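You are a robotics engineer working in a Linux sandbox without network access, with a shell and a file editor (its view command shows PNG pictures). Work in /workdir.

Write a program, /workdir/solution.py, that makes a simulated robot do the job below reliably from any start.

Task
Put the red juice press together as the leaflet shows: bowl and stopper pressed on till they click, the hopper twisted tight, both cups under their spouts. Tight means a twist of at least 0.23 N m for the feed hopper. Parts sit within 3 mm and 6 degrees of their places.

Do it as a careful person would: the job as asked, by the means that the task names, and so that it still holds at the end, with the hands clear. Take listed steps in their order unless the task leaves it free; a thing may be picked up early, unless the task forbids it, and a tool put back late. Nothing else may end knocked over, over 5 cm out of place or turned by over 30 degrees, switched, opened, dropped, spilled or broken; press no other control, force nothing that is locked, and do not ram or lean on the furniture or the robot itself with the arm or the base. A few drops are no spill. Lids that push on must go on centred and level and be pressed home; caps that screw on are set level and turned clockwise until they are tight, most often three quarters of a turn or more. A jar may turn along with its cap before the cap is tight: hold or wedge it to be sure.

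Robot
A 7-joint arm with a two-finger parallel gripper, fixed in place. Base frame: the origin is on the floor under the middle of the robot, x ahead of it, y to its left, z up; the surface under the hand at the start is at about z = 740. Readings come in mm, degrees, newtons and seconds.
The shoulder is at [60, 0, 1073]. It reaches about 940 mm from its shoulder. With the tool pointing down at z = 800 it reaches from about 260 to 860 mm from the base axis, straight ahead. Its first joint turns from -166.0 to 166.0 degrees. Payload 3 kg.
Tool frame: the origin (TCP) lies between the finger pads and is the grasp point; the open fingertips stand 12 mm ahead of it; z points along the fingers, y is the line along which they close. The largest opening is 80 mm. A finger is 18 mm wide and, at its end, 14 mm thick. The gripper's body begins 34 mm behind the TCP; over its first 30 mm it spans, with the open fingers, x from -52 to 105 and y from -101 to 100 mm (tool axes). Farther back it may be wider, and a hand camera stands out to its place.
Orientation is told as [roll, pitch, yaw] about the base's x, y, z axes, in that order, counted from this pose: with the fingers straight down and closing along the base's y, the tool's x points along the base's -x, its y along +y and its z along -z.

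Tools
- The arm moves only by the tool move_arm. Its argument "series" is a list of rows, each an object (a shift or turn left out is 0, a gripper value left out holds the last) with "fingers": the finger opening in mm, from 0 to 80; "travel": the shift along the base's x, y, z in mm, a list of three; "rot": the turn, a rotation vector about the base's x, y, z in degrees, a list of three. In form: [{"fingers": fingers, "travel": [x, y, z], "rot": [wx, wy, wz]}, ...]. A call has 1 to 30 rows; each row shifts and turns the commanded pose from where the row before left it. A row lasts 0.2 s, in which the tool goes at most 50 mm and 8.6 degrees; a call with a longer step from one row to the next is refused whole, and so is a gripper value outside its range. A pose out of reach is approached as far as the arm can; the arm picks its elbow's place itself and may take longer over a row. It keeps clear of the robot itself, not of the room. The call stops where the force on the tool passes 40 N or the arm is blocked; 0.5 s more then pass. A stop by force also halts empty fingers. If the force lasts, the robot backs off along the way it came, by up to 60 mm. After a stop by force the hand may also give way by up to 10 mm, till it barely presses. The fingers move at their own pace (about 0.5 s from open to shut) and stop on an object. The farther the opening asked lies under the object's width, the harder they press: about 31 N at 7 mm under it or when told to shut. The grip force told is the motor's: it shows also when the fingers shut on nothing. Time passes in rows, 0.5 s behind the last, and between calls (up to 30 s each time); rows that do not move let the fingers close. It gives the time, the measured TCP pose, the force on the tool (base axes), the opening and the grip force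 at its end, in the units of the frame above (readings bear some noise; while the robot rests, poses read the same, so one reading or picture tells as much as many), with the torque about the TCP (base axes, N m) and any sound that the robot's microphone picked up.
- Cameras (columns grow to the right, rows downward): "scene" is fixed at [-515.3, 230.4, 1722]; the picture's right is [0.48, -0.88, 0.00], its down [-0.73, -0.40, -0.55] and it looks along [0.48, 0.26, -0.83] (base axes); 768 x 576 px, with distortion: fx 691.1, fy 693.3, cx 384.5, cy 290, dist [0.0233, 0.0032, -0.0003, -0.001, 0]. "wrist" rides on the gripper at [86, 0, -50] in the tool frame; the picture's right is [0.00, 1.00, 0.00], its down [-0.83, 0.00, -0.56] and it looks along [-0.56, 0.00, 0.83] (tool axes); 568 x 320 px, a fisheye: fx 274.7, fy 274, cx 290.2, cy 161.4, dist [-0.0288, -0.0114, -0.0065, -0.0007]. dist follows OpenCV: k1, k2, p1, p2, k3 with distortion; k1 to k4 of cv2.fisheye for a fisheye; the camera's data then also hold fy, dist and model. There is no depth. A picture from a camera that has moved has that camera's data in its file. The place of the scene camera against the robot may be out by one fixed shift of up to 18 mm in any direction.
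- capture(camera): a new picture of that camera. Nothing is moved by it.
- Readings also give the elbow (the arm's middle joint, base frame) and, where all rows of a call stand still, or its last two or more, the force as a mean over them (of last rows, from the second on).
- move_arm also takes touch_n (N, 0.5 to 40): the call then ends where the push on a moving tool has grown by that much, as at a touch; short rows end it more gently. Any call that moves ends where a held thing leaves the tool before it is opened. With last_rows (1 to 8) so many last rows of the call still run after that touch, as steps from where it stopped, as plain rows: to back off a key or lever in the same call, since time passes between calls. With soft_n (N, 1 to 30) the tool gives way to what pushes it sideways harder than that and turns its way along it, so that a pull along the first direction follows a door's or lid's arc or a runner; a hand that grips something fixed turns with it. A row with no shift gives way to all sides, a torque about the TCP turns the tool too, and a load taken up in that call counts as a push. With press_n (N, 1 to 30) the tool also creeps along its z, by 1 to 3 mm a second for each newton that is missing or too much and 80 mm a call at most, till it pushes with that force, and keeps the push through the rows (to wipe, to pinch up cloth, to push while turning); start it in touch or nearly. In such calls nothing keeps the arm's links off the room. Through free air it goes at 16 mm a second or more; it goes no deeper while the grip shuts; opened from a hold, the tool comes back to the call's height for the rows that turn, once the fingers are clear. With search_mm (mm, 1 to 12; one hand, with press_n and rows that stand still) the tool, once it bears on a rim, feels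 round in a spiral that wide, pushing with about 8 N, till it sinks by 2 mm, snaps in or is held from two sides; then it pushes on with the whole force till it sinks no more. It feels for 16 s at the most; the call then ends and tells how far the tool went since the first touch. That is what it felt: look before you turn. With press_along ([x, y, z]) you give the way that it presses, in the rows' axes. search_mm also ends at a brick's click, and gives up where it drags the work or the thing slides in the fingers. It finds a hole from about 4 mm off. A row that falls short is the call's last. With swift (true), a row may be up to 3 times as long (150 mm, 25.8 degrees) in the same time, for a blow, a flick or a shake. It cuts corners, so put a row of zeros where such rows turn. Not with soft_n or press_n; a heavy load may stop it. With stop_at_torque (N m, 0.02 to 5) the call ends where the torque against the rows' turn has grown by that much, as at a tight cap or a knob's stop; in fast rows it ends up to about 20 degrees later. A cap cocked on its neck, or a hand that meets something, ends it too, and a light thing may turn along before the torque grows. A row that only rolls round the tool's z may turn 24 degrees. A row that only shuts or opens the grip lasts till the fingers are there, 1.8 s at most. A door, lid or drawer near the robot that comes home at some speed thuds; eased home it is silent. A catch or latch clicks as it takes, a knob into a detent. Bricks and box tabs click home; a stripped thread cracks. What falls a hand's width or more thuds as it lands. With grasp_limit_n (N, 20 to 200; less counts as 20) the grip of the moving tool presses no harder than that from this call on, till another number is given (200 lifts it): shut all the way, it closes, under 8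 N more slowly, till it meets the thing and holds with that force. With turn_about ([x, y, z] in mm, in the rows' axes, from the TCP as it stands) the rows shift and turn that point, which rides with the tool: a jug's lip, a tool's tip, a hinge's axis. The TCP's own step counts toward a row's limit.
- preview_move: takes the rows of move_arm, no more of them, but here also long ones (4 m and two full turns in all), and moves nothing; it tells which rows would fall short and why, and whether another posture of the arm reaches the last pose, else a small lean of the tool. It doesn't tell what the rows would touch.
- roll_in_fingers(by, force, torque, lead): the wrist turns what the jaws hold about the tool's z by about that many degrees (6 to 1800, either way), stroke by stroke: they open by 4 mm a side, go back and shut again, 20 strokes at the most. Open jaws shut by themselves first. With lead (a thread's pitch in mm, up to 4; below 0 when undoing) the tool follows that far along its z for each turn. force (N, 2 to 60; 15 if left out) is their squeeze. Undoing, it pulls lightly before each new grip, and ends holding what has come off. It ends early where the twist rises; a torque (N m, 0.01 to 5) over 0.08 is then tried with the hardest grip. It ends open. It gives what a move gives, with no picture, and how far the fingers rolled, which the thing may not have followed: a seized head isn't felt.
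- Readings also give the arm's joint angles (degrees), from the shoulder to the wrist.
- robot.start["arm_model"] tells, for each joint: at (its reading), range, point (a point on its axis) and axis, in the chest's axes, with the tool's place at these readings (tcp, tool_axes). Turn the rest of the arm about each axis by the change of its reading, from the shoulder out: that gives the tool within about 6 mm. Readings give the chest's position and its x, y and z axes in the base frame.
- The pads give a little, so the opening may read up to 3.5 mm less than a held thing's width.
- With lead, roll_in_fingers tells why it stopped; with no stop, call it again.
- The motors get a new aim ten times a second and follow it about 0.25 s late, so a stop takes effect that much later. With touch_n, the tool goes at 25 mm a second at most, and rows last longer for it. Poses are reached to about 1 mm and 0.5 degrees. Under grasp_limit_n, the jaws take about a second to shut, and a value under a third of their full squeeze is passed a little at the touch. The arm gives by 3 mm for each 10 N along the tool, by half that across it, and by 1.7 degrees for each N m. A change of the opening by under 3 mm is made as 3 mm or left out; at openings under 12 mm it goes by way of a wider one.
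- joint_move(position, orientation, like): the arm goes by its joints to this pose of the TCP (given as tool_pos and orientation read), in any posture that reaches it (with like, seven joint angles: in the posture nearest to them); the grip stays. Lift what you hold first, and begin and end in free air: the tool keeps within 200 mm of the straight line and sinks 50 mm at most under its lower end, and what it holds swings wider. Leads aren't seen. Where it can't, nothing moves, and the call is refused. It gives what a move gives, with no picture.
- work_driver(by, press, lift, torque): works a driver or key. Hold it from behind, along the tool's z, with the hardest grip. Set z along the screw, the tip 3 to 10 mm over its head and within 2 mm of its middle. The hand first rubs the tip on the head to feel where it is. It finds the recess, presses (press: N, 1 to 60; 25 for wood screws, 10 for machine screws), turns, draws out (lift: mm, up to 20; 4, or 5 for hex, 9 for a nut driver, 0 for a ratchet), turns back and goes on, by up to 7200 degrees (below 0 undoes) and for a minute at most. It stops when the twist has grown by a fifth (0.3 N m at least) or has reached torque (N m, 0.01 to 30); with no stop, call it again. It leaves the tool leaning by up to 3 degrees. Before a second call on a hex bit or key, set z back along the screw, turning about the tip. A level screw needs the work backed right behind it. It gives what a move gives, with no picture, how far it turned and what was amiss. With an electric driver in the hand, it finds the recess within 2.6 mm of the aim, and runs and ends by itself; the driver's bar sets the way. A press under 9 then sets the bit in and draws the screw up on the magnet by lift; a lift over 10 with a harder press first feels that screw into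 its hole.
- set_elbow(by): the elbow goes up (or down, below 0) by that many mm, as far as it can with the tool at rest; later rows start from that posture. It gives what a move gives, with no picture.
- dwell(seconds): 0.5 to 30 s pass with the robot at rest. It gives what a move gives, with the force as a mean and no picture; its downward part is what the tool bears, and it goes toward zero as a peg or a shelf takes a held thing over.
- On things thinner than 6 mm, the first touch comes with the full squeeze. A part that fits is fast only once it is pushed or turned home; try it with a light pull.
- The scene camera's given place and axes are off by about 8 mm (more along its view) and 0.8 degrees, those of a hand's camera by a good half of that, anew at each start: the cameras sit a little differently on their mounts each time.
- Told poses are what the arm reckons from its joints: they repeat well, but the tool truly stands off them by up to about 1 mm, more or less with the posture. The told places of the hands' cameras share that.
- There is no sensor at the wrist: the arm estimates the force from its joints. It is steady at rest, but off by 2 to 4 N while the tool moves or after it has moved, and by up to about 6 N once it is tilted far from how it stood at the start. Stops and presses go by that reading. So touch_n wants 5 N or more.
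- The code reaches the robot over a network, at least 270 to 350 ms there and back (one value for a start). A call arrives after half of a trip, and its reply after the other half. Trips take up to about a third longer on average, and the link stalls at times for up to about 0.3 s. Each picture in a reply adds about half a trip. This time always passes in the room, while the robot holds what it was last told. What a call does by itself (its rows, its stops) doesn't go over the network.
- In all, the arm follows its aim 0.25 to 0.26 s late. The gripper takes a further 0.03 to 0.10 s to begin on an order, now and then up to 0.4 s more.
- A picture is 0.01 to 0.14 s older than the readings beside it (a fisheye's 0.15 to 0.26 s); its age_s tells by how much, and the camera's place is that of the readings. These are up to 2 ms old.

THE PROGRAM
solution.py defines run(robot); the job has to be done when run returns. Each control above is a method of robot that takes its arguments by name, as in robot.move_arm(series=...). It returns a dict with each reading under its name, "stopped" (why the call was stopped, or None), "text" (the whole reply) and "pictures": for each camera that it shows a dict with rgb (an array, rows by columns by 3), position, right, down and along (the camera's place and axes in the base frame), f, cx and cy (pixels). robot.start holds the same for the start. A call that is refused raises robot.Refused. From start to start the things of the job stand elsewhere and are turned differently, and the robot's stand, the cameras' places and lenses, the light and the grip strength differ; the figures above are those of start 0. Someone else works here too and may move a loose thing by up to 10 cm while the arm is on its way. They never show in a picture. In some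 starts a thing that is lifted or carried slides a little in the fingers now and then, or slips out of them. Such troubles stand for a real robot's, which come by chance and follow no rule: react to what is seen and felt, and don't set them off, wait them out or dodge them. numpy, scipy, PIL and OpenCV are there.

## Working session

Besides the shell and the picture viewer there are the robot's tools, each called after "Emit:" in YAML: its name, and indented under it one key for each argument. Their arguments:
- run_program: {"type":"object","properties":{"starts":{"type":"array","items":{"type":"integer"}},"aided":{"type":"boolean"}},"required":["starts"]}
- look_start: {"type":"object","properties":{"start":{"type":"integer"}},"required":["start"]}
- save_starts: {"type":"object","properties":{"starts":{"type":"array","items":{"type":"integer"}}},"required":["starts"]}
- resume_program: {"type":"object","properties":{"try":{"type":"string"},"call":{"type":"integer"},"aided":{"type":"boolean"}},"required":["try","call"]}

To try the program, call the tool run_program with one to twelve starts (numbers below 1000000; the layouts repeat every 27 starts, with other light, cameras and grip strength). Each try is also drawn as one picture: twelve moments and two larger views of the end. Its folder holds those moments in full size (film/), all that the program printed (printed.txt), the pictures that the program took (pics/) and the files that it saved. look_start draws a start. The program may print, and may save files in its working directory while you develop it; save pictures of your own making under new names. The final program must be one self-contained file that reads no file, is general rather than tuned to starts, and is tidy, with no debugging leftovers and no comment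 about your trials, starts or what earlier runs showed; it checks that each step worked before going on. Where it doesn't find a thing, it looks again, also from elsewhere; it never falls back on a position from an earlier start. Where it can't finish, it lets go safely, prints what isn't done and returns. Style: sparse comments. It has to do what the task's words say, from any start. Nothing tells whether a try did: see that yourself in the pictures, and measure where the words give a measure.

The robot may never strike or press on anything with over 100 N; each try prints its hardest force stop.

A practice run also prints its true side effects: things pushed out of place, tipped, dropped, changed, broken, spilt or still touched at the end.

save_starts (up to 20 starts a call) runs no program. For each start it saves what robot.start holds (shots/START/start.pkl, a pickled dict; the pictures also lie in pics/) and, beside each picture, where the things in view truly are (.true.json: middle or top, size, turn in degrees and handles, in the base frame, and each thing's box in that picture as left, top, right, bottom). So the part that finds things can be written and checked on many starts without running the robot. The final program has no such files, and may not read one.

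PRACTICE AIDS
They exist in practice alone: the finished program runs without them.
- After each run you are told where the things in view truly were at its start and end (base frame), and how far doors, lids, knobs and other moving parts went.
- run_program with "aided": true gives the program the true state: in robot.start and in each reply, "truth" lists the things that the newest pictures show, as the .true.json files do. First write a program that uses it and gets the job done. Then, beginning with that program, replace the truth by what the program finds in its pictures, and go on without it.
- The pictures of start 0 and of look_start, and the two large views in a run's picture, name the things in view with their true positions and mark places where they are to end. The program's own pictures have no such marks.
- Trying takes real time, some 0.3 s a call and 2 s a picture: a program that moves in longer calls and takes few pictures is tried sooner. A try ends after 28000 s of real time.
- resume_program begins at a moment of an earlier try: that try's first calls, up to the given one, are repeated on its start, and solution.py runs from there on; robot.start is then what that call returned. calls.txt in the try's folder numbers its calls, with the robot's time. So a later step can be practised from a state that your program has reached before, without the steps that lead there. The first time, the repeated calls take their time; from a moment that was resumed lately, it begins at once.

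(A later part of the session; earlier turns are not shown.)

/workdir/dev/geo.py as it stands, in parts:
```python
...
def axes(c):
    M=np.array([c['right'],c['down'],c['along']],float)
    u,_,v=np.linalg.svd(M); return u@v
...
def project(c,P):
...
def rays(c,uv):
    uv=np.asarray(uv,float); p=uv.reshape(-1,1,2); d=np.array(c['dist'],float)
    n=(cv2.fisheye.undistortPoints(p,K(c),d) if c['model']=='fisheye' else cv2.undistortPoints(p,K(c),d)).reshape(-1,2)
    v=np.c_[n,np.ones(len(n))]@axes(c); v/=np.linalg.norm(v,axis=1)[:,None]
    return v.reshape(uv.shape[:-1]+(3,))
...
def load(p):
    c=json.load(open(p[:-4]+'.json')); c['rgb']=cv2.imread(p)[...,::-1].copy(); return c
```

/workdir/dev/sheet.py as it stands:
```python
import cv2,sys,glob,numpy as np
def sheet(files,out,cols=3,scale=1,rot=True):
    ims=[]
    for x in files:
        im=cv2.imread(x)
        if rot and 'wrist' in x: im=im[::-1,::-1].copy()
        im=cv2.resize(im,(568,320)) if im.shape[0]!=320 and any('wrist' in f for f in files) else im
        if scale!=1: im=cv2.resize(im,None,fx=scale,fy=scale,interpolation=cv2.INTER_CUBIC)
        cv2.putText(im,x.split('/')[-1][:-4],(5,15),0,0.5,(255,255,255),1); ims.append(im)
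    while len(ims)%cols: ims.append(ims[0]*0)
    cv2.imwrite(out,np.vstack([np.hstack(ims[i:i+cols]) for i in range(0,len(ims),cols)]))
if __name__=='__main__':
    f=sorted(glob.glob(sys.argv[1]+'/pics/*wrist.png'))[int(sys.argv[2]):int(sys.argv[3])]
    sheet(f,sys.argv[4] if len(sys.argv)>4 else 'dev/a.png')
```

```bash
cd /workdir; cat runs/006_start0/printed.txt | head -62; python3 dev/sheet.py runs/006_start0 1 13 dev/a.png; python3 dev/sheet.py runs/006_start0 13 25 dev/b.png; ls runs/006_start0/pics/*scene.png
```

```text
go [334.  398.6 960. ] -> [333.6 399.2 959.7] [0.0, 0.0, 0.0] None [54.4, -1.6, 1.2, 138.6, 0.1, 43.0, 55.5]
jm [271.2 512.9 960. ] [ 68.   9.   0. 124.   0.  46.   8.] 0.0 -> [271.3 513.1 960.1] [-0.1, -0.1, 60.0] None [65.1, 9.1, 2.5, 124.4, -0.7, 46.4, 8.1] 3.4
go [271.2 512.9 870.8] -> [271.1 512.8 871.5] [-0.1, -0.1, 59.8] None [64.6, 18.7, 3.0, 126.5, -1.8, 34.9, 9.1]
go [271.1 512.8 960. ] -> [271.1 512.3 958.6] [0.0, -0.1, 59.8] None [63.6, 9.1, 4.1, 124.7, -1.0, 46.0, 8.5]
jm [292.1 549.2 960. ] [66. 34.  0. 84.  3. 92.  5.] 0.0 -> [291.7 548.8 959.3] [0.1, 30.2, 60.0] None [64.5, 34.0, 1.9, 83.9, 2.2, 92.2, 5.9] 8.3
go [292.1 549.2 861.5] -> [293.  549.3 862.5] [0.1, 30.0, 60.0] None [64.1, 41.2, 2.5, 86.8, 1.6, 81.9, 5.7]
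go [293.  549.3 960. ] -> [291.9 549.3 959.7] [0.1, 29.9, 60.1] None [63.5, 33.8, 3.4, 84.2, 1.5, 91.7, 6.3]
jm [297.6 486.7 960. ] [ 59.   5.   1. 132.  38.  40. -99.] 0.0 -> [297.5 486.9 959.8] [-0.1, -25.0, 130.2] None [54.7, 5.5, 5.0, 131.9, 37.4, 40.0, -99.0] 15.0
go [297.6 486.7 861.5] -> [297.8 486.6 862. ] [0.0, -25.1, 129.8] None [57.5, 17.6, 3.9, 131.4, 48.1, 30.3, -110.6]
go [297.8 486.6 960. ] -> [297.9 485.9 959.5] [0.1, -24.9, 129.7] None [57.4, 5.4, 2.3, 132.0, 37.6, 40.1, -98.7]
jm [ 60.8 451.8 979.2] [ 90.  -9.   0. 144.  -0.  45.   5.] 0.0 -> [ 61.1 451.6 979.1] [0.0, 0.1, 84.9] None [86.0, -8.8, 3.9, 143.5, 0.9, 45.4, 4.3] 21.6
go [ 60.8 451.8 979.2] -> [ 60.8 451.5 979.3] [0.0, 0.1, 85.0] None [86.0, -8.8, 3.9, 143.5, 0.9, 45.4, 4.2]
go [ 60.8 451.5 960. ] -> [ 60.7 452.2 960.3] [0.0, 0.1, 85.0] None [85.7, -6.6, 4.2, 144.4, 0.8, 42.3, 4.4]
jm [ 67.8 532.6 983.4] [ 88.  21.   0. 101.   2.  88.   3.] 0.0 -> [ 68.1 532.9 982.9] [0.2, 30.1, 85.3] None [84.3, 21.1, 4.7, 100.7, 0.4, 88.3, 3.8] 26.2
go [ 67.8 532.6 983.4] -> [ 66.8 532.4 984.3] [-0.3, 29.8, 84.5] None [84.5, 20.7, 4.6, 101.1, 0.4, 88.0, 4.5]
go [ 66.8 532.4 960. ] -> [ 67.  532.4 959.5] [-0.3, 29.9, 84.5] None [84.3, 22.4, 4.9, 102.4, 0.2, 85.1, 4.6]
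jm [ 16.8 495.8 979.2] [ 95.  -1.   0. 135.  -0.  46.  90.] 0.0 -> [ 16.6 495.7 979.3] [0.0, 0.3, 5.2] None [90.8, -1.4, 4.1, 135.0, 0.5, 46.4, 89.4] 31.6
go [ 16.8 495.8 979.2] -> [ 16.5 495.7 979.2] [0.2, -0.2, 4.7] None [90.8, -1.5, 4.2, 135.1, -0.1, 46.2, 90.4]
go [ 16.5 495.7 960. ] -> [ 16.6 496.1 960. ] [0.1, -0.2, 4.8] None [90.6, 0.4, 4.5, 136.0, -0.3, 43.4, 90.5]
jm [113.2 495.8 979.2] [ 84.  -1.   0. 135.  -0.  46. -91.] 0.0 -> [113.6 495.9 978.6] [-0.1, -0.1, 175.1] None [80.2, -1.3, 3.6, 134.9, 0.3, 46.3, -91.5] 39.2
go [113.2 495.8 979.2] -> [113.2 495.7 980.1] [-0.1, -0.1, 175.1] None [80.2, -1.4, 3.6, 134.8, 0.3, 46.5, -91.4]
time: 40.2
tool_pos: [113.2, 495.7, 980.1]
orientation: [-0.1, -0.1, 175.1]
ft_force: [-0.2, 1.0, 0.2]
torque: [-0.12, -0.09, -0.11]
opening: 79.9
grasp_force: 0.1
joint angles: [80.2, -1.4, 3.6, 134.8, 0.3, 46.5, -91.4]
elbow: [68.2, 73.7, 1391.0]
joints allow a turn about the tool's z of: [210.0, -110.0]
chest position: [0.0, 0.0, 1073.0]
chest axes: [[1.0, 0.0, 0.0], [0.0, 1.0, 0.0], [0.0, 0.0, 1.0]]
go [113.2 495.7 960. ] -> [113.4 495.6 960.1] [-0.1, -0.1, 175.1] None [80.0, 0.6, 3.8, 135.8, 0.1, 43.5, -91.3]
jm [-111.3  548.   960. ] [107.  12.   0. 120.   0.  48.   7.] 0.0 -> [-112.   548.   959.7] [-0.2, 0.2, 100.1] None [107.7, 12.2, -0.3, 120.1, -0.1, 47.9, 7.4] 45.3
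go [-111.3  548.   816.9] -> [-111.3  548.2  817.7] [0.3, -0.2, 99.8] None [107.4, 27.8, -0.1, 121.9, 0.6, 30.1, 7.0]
go [-111.3  548.2  960. ] -> [-110.4  547.5  959.7] [0.2, -0.2, 99.8] None [105.6, 11.9, 1.7, 120.7, -0.3, 47.2, 7.6]
jm [-116.   574.8  960. ] [106.  35.   0.  82.   3.  93.   5.] 0.0 -> [-116.2  574.3  959.9] [-0.1, 29.9, 99.9] None [105.9, 34.7, 0.1, 82.5, 2.9, 92.5, 5.4] 51.0
go [-116.   574.8  802.5] -> [-115.8  575.1  802.9] [-0.1, 30.0, 100.0] None [106.1, 47.7, -0.1, 84.9, 3.1, 77.3, 4.6]
go [-115.8  575.1  960. ] -> [-115.7  575.   959.7] [-0.1, 29.8, 100.0] None [106.2, 34.7, -0.4, 82.5, 3.1, 92.4, 5.2]
jm [-106.   517.7  960. ] [105.   3.  -2. 145. -33.   3.  36.] 0.0 -> [-106.1  517.1  959.7] [-0.3, -29.9, 100.1] None [108.6, 3.0, -5.3, 144.6, -33.8, 3.1, 36.7] 57.9
go [-106.   517.7  815.7] -> [-106.4  518.8  817.1] [0.5, -30.1, 99.8] None [145.7, 37.7, -47.2, 136.1, -53.6, -26.0, 69.2]
go [-106.4  518.8  960. ] -> [-105.7  518.5  958.9] [0.4, -30.1, 99.7] None [102.6, 3.3, 0.4, 144.6, -33.7, 2.4, 36.5]
refused it found no way there; nothing moved
go [-139.9  309.4  875.1] -> [-140.5  309.1  875. ] [0.0, 0.0, 110.4] None [16.0, 28.7, 97.1, 158.2, -51.4, 37.6, 48.5]
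go [-140.5  309.1  960. ] -> [-139.8  308.7  960.3] [0.1, 0.0, 110.3] None [3.9, 44.1, 115.7, 155.9, -47.8, 57.7, 47.9]
jm [-155.9  353.3  960. ] [119.   4.   0. 129.   5.  77.   7.] 0.0 -> [-155.9  353.1  960. ] [-0.3, 29.9, 109.8] None [108.7, 3.6, 10.8, 129.3, 4.0, 76.8, 7.8] 72.0
go [-155.9  353.3  867.5] -> [-156.4  354.   866.9] [0.2, 30.2, 110.1] None [107.7, 14.1, 11.7, 131.7, 2.5, 64.2, 8.1]
go [-156.4  354.   960. ] -> [-155.6  353.1  960.9] [0.2, 29.9, 110.1] None [105.9, 3.4, 13.4, 129.4, 4.3, 76.8, 7.5]
refused it found no way there; nothing moved
go [-103.8  311.1  866.5] -> [-103.8  311.7  866.6] [-0.2, -20.0, 170.4] None [2.7, 26.3, 91.3, 168.5, -43.2, 10.0, -34.9]
go [-103.8  311.7  960. ] -> [-103.1  311.7  960.1] [0.1, -19.7, 170.0] None [-18.4, 47.2, 117.6, 167.2, -40.9, 36.4, -31.3]
refused it found no way there; nothing moved
go [-254.4  370.   873.1] -> [-255.2  369.8  872.8] [-0.2, 0.0, 119.9] None [53.7, 38.5, 74.3, 136.0, -54.9, 47.3, 48.0]
go [-255.2  369.8  960. ] -> [-255.3  369.   960.9] [-0.1, -0.3, 120.0] None [40.0, 36.7, 93.1, 135.3, -45.8, 56.8, 43.1]
refused it found no way there; nothing moved
go [-277.8  410.5  865.5] -> [-277.7  411.1  864.7] [0.4, 30.6, 120.0] None [75.8, 53.8, 62.5, 102.7, -35.9, 84.9, 34.0]
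go [-277.7  411.1  960. ] -> [-276.8  411.4  960.5] [0.3, 30.2, 120.0] None [71.8, 46.7, 69.8, 100.9, -30.0, 92.8, 33.0]
refused it found no way there; nothing moved
go [-239.1  343.5  864.5] -> [-239.8  343.4  864.4] [-0.3, -20.1, 120.2] None [40.5, 49.8, 81.0, 148.1, -97.5, 44.7, 75.9]
go [-239.8  343.4  960. ] -> [-239.5  343.2  891.1] [-0.3, -19.8, 120.2] None [36.5, 48.6, 86.8, 149.1, -91.7, 45.6, 72.4]
refused it found no way there; nothing moved
runs/006_start0/pics/000_scene.png
runs/006_start0/pics/036_scene.png
runs/006_start0/pics/115_scene.png
```

View /workdir/dev/a.png

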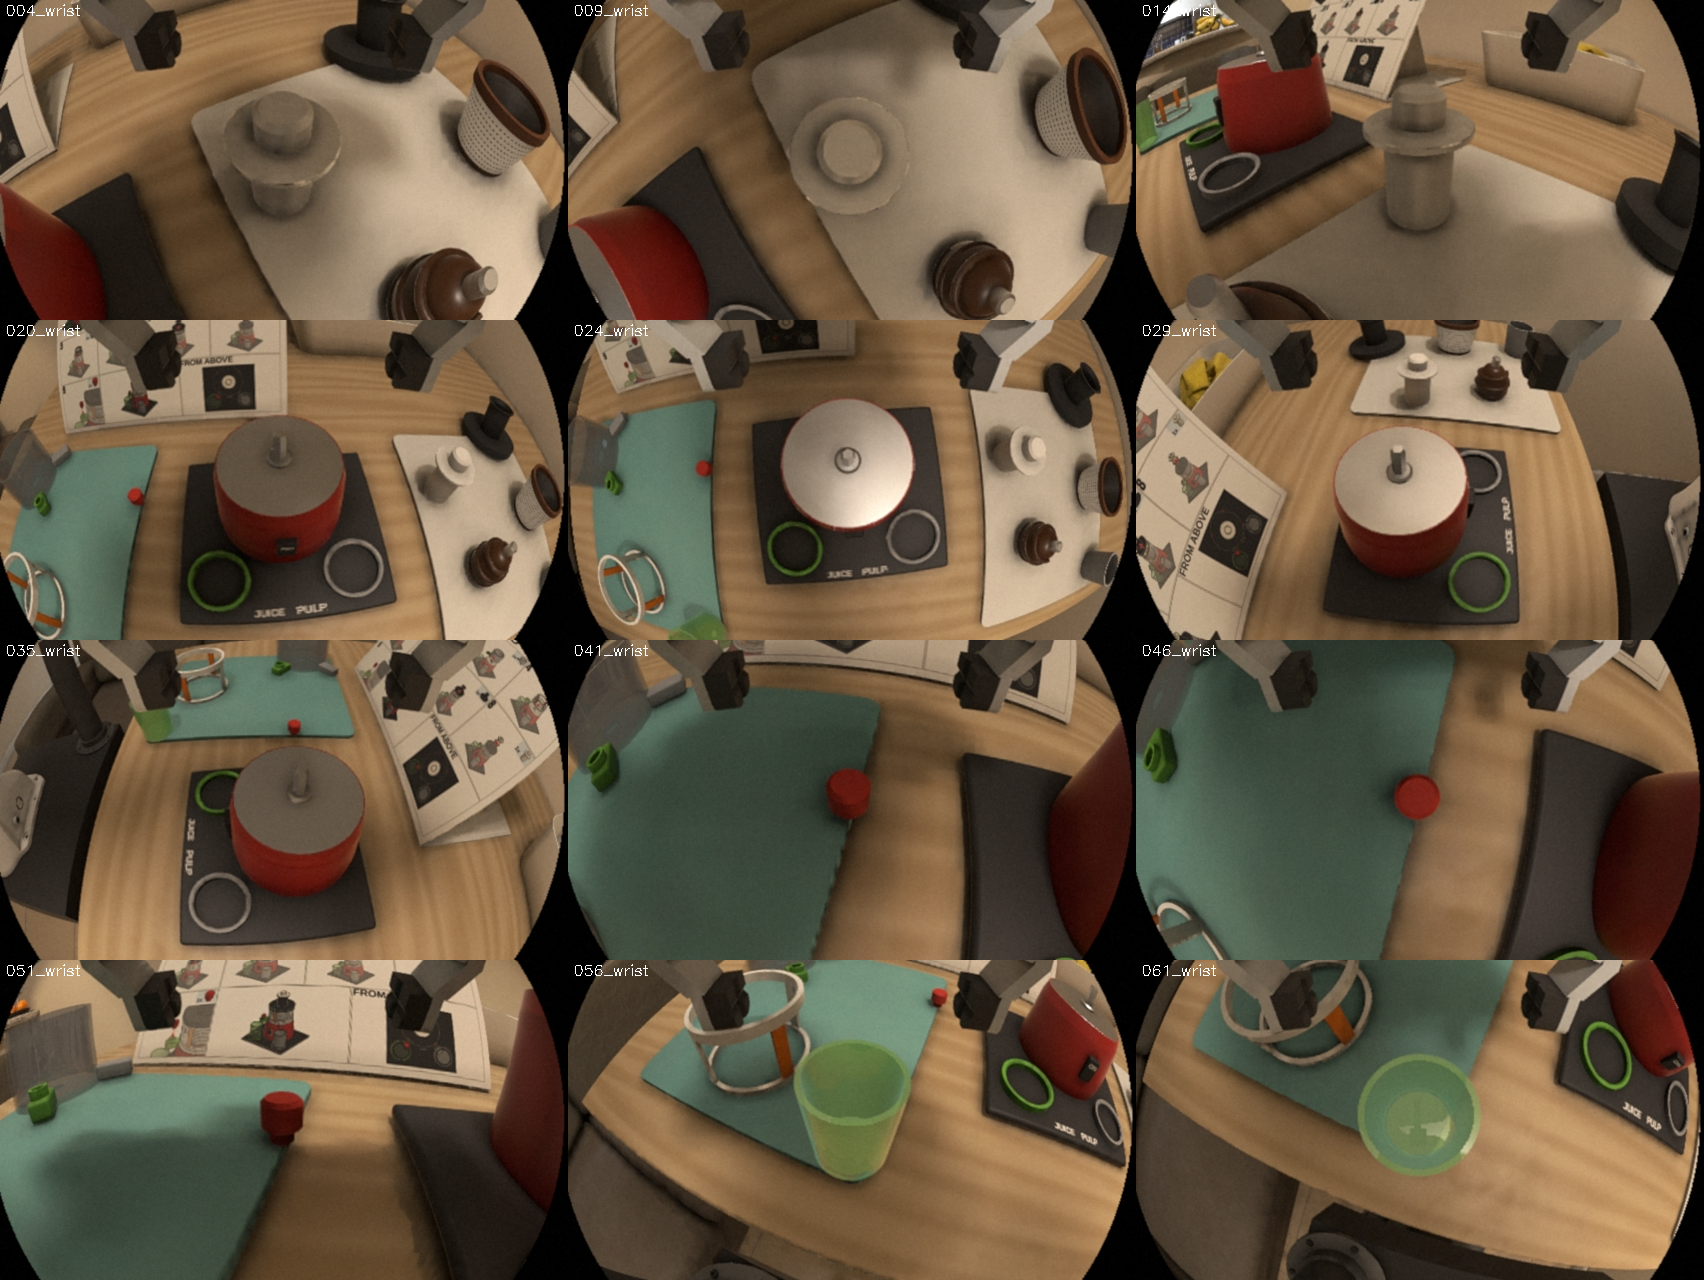

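View /workdir/dev/b.png

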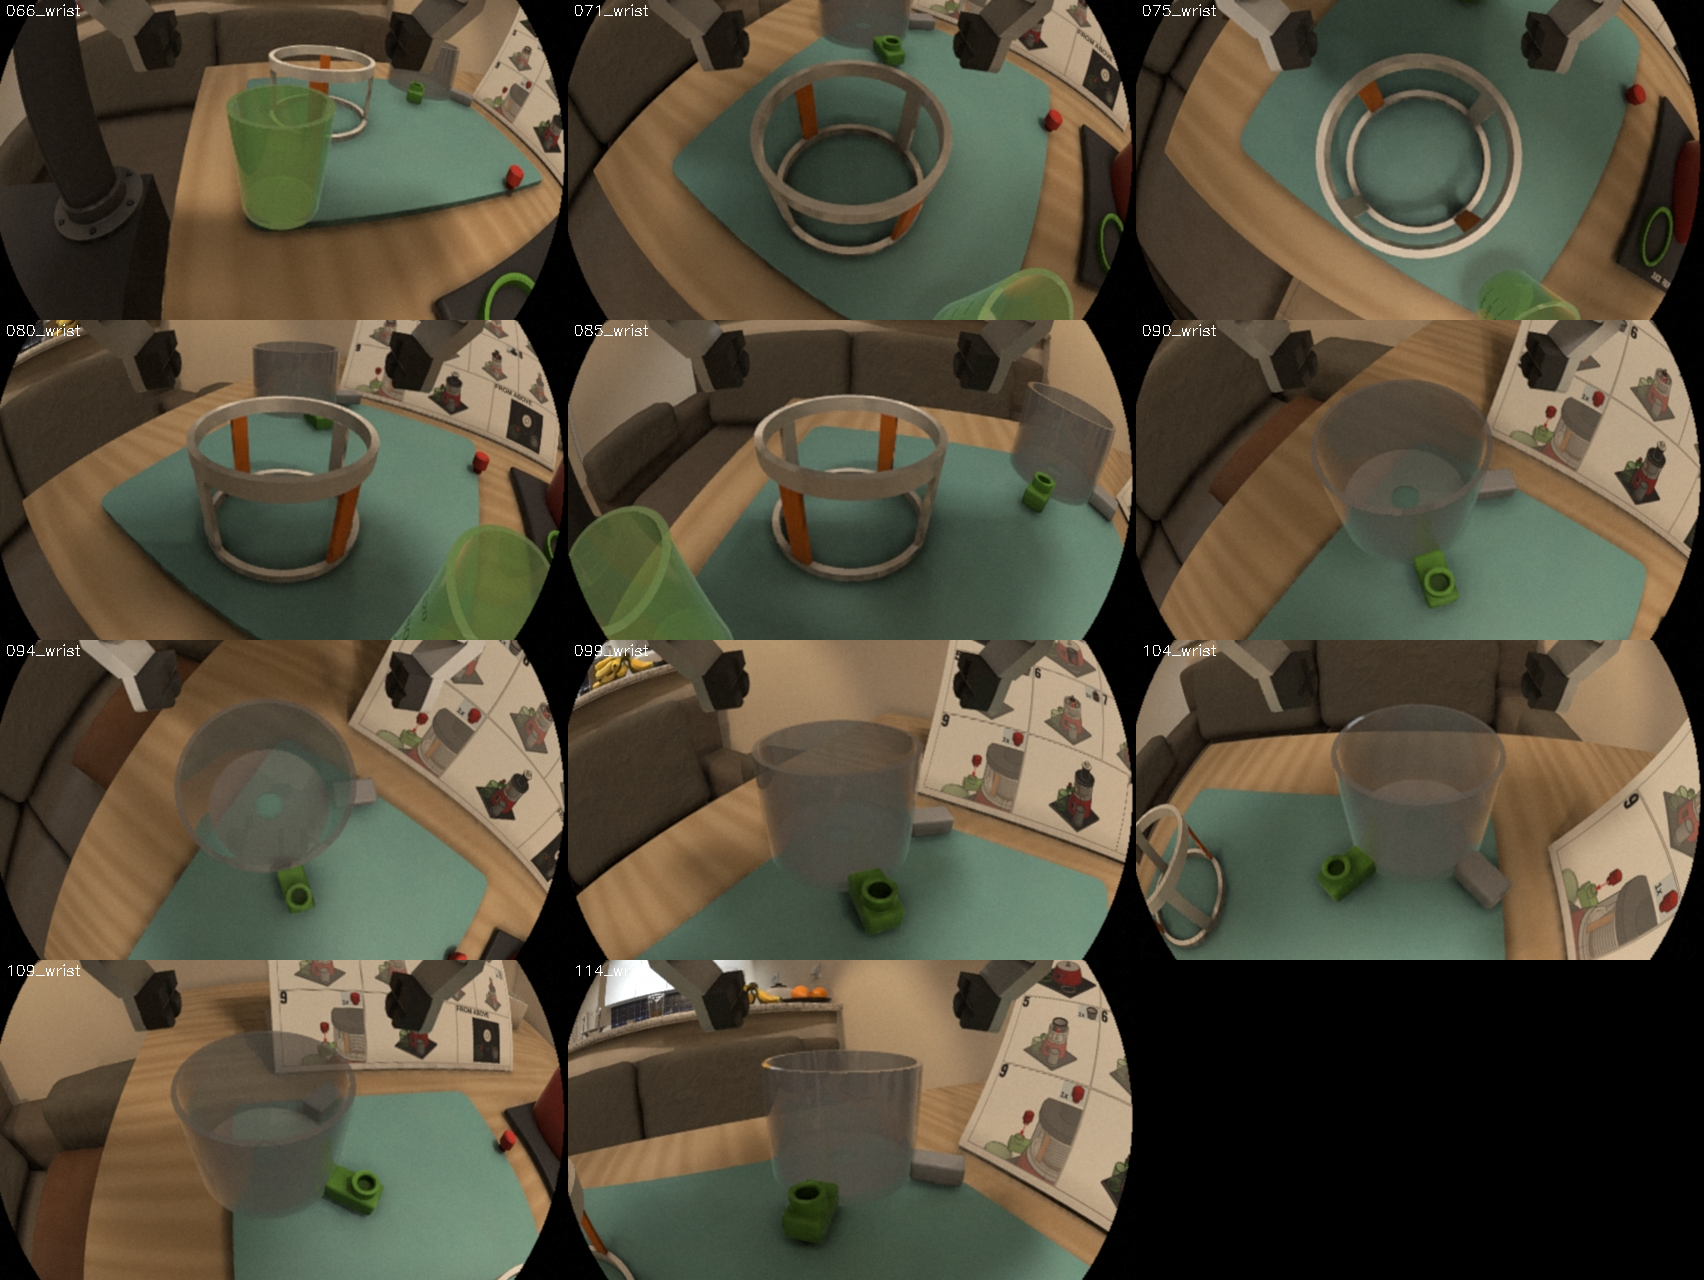

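```bash
cd /workdir && cat > dev/ba.py <<'E'
import sys,glob; sys.path.insert(0,'/workdir/dev')
from geo import *
from scipy.optimize import least_squares
def corr(c,x):
    A=axes(c); d=dict(c); d['position']=np.array(c['position'])+A.T@x[:3]
    B=Rot.from_rotvec(x[3:6],degrees=True).as_matrix().T@A
    d['right'],d['down'],d['along']=B; return d
def ortho(c,cen,half,z=740,res=1.0):
    g=np.arange(-half,half,res); X,Y=np.meshgrid(cen[0]+g,cen[1]-g)
    P=np.stack([X,Y,np.full_like(X,z)],-1); uv=project(c,P).astype(np.float32)
    return cv2.remap(c['rgb'],uv[...,0],uv[...,1],cv2.INTER_CUBIC),uv
if __name__=='__main__':
    files=sorted(glob.glob('runs/006_start0/pics/*wrist.png'))+sorted(glob.glob('runs/005_start0/pics/*wrist.png'))[1:22]+sorted(glob.glob('runs/004_start0/pics/*wrist.png'))[1:]
    C=[load(f) for f in files]; sift=cv2.SIFT_create(contrastThreshold=0.015,enable_precise_upscale=True)
    F=[]
    for c in C:
        m=np.zeros((320,568),np.uint8); cv2.circle(m,(290,161),265,255,-1); m[240:,70:200]=0; m[240:,370:500]=0
        k,d=sift.detectAndCompute(cv2.cvtColor(c['rgb'],cv2.COLOR_RGB2GRAY),m); F.append((np.array([p.pt for p in k]),d))
    M=[]; bf=cv2.BFMatcher()
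    def epi(a,b,ua,ub):
        ra,rb=rays(a,ua),rays(b,ub); t=np.array(b['position'])-np.array(a['position']); t/=np.linalg.norm(t)
        na=np.cross(t,ra); nb=np.cross(t,rb)
        return (na*rb).sum(1)/np.sqrt((na**2).sum(1)+(nb**2).sum(1))*274
    for i in range(len(C)):
        for j in range(i):
            if np.linalg.norm(np.array(C[i]['position'])-C[j]['position'])<40: continue
            m=[p for p,q in bf.knnMatch(F[i][1],F[j][1],k=2) if p.distance<0.65*q.distance]
            if len(m)<6: continue
            ua=F[i][0][[p.queryIdx for p in m]]; ub=F[j][0][[p.trainIdx for p in m]]
            ok=np.abs(epi(C[i],C[j],ua,ub))<8
            if ok.sum()>=6: M.append((i,j,ua[ok],ub[ok]))
    print(len(M),sum(len(m[2]) for m in M))
    def res(x):
        D=[corr(c,x) for c in C]
        return np.concatenate([epi(D[i],D[j],a,b) for i,j,a,b in M])
    r=least_squares(res,np.zeros(6),loss='cauchy',f_scale=0.5)
    print(r.x,np.median(np.abs(res(np.zeros(6)))),np.median(np.abs(r.fun)))
    print(np.sqrt(np.diag(np.linalg.inv(r.jac.T@r.jac)))*0.4)
    np.save('dev/cal0.npy',r.x)
E
python3 dev/ba.py; python3 -c "
import cv2,numpy as np
a=cv2.imread('runs/006_start0/pics/036_scene.png');b=cv2.imread('runs/006_start0/pics/115_scene.png')
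t=[]
for s,(x,y) in ((4,(480,0)),(5,(420,50)),(3,(60,80)),(25,(420,70)),(9,(330,0)),(17,(530,0))):
    t.append(cv2.resize(cv2.imread(f'shots/{s}/pics/000_scene.png')[y:y+200,x:x+200],(512,512),interpolation=cv2.INTER_CUBIC))
cv2.imwrite('dev/a.png',np.vstack([np.hstack([a,b]),np.hstack(t[:3]),np.hstack(t[3:])]))"
```

```text
337 6787
[ 1.49396263 -1.50576929  7.21266514 -0.50292515  0.5199751  -0.13818007] 1.3562675865025278 0.4189321133732771
[0.06919312 0.08901872 0.06123875 0.00938959 0.0086662  0.00452566]
```

View /workdir/dev/a.png

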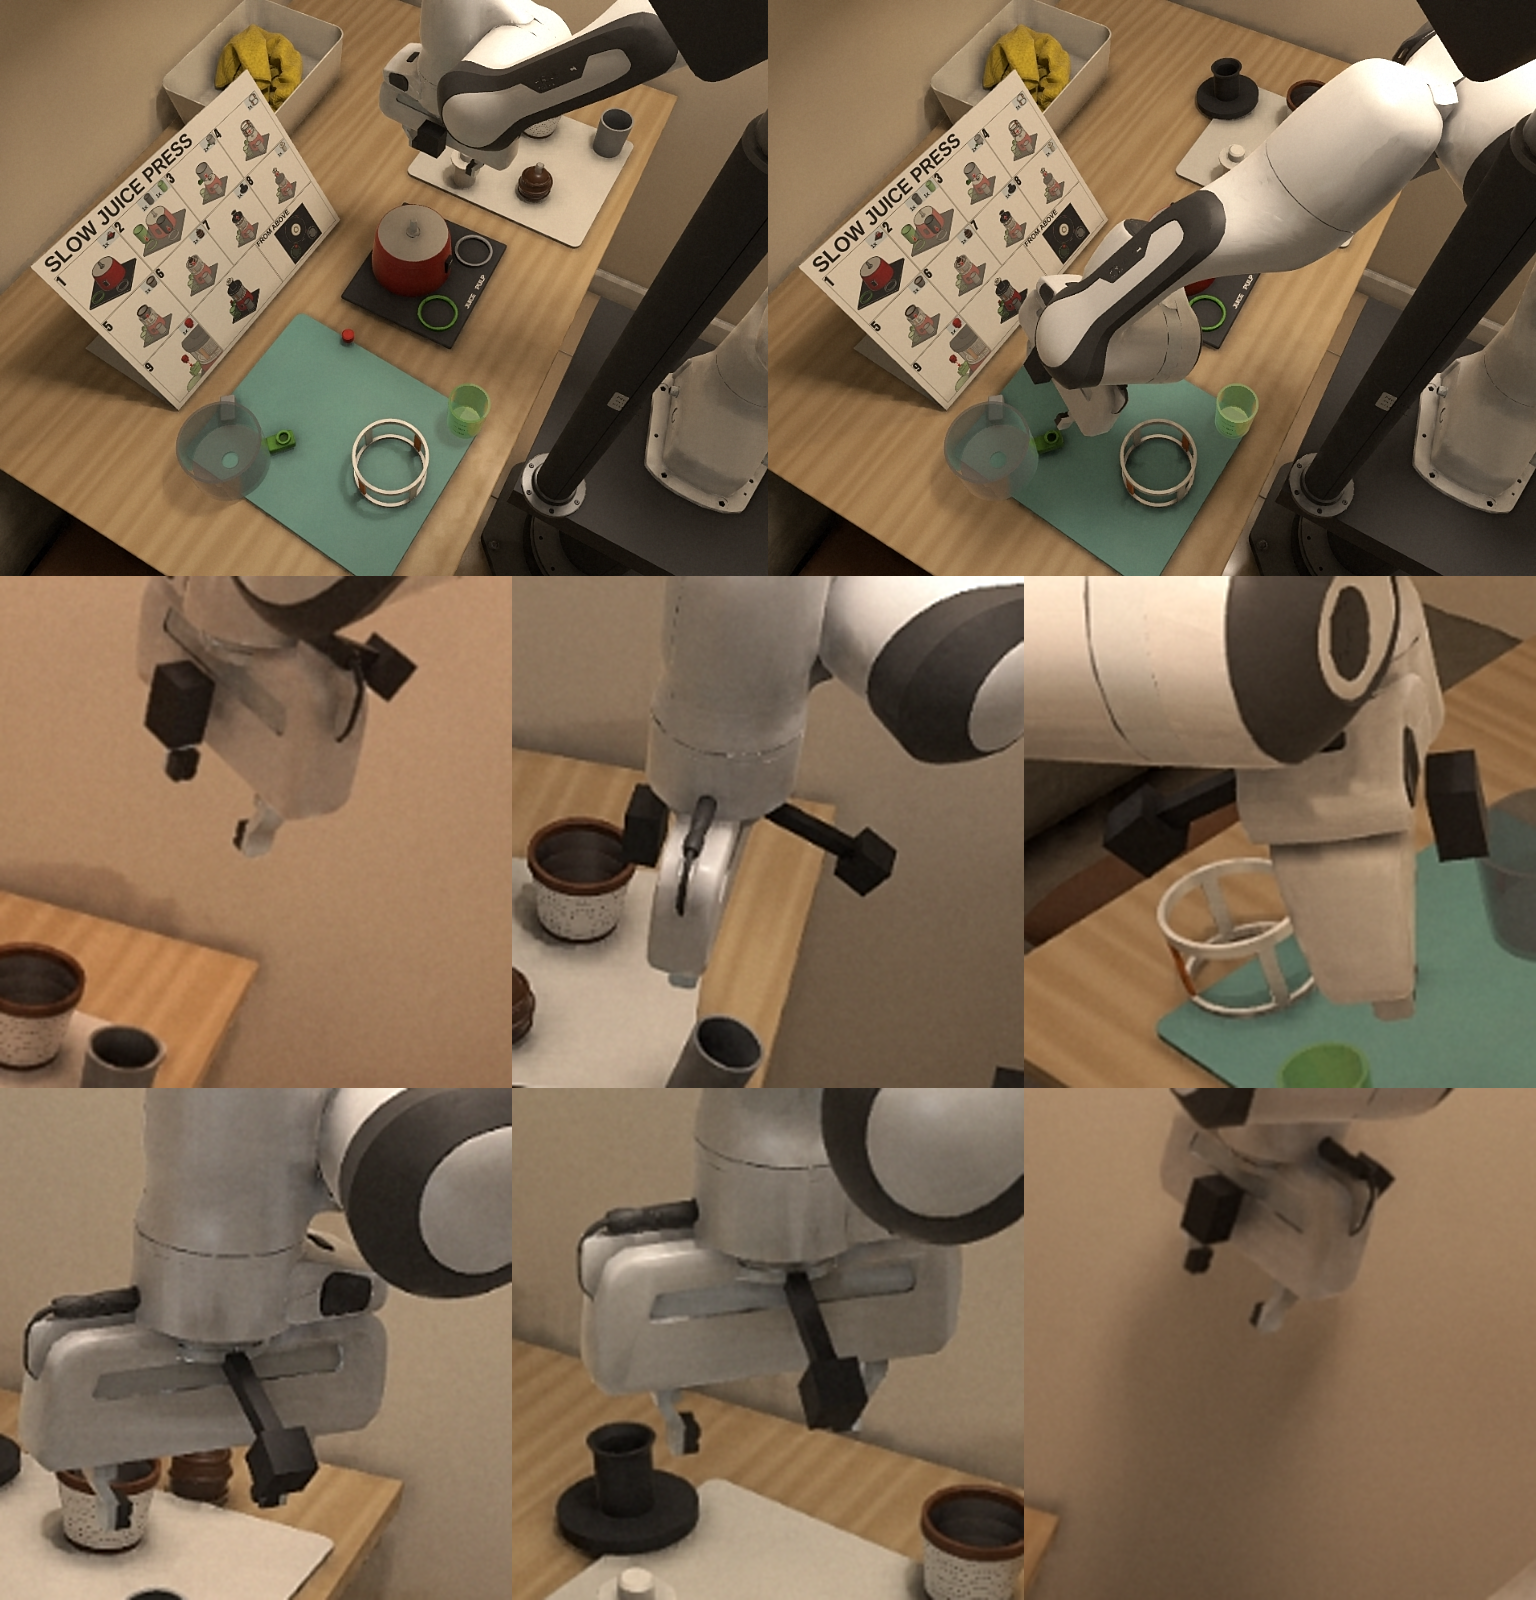

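```bash
cd /workdir && cat > dev/meas.py <<'E'
import sys; sys.path.insert(0,'/workdir/dev')
from ba import *
cal=np.load('dev/cal0.npy')
def L(run,n): return corr(load(f'runs/{run:03d}_start0/pics/{n:03d}_wrist.png'),cal)
def grid(im,x0,y0,res,step=10,flip=True):
    im=np.clip(im[...,::-1]*1.5,0,255).astype(np.uint8).copy(); h,w=im.shape[:2]; o=im.copy()
    for x in range(int(np.ceil(x0/step))*step,int(x0+w*res),step):
        u=int(round((x-x0)/res)); cv2.line(o,(u,0),(u,h),(255,255,0),1); cv2.putText(im,str(x),(u+1,10),0,0.33,(255,255,255),1)
    for y in range(int(np.floor(y0/step))*step,int(y0-h*res),-step):
        v=int(round((y0-y)/res)); cv2.line(o,(0,v),(w,v),(255,255,0),1); cv2.putText(im,str(y),(1,v-1),0,0.33,(255,255,255),1)
    return cv2.addWeighted(im,0.8,o,0.2,0)
def side(c,cen,z0,hw=70,h=100,res=0.25):
    d=np.array(cen[:2])-c['position'][:2]; d/=np.linalg.norm(d); e=np.array([d[1],-d[0]])
    X,Z=np.meshgrid(np.arange(-hw,hw,res),np.arange(h,-15,-res))
    P=np.stack([cen[0]+e[0]*X,cen[1]+e[1]*X,z0+Z],-1); uv=project(c,P).astype(np.float32)
    return grid(cv2.remap(c['rgb'],uv[...,0],uv[...,1],cv2.INTER_CUBIC),-hw,h,res)
def top(c,cen,z,hw=70,res=0.25,step=10):
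    return grid(ortho(c,cen,hw,z,res)[0],-hw,hw,res,step)
if __name__=='__main__':
    t=[top(L(6,n),(65,488),748,130,0.45,20) for n in (20,24,35)]+[top(L(6,n),(65,488),845,130,0.45,20) for n in (20,24,35)]
    cv2.imwrite('dev/a.png',np.vstack([np.hstack(t[:3]),np.hstack(t[3:])]))
    t=[side(L(5,12),(457,620),748),side(L(5,22),(460,453),748),side(L(5,31),(472,318),748),side(L(5,41),(308,397),748),side(L(6,14),(273,516),748),side(L(6,51),(-109,535),748),side(L(6,66),(-143,318),748),side(L(6,80),(-259,378),748),side(L(6,114),(-344,583),748)]
    cv2.imwrite('dev/b.png',np.vstack([np.hstack(t[:3]),np.hstack(t[3:6]),np.hstack(t[6:])]))
E
python3 dev/meas.py
```

```text
(no output)
```

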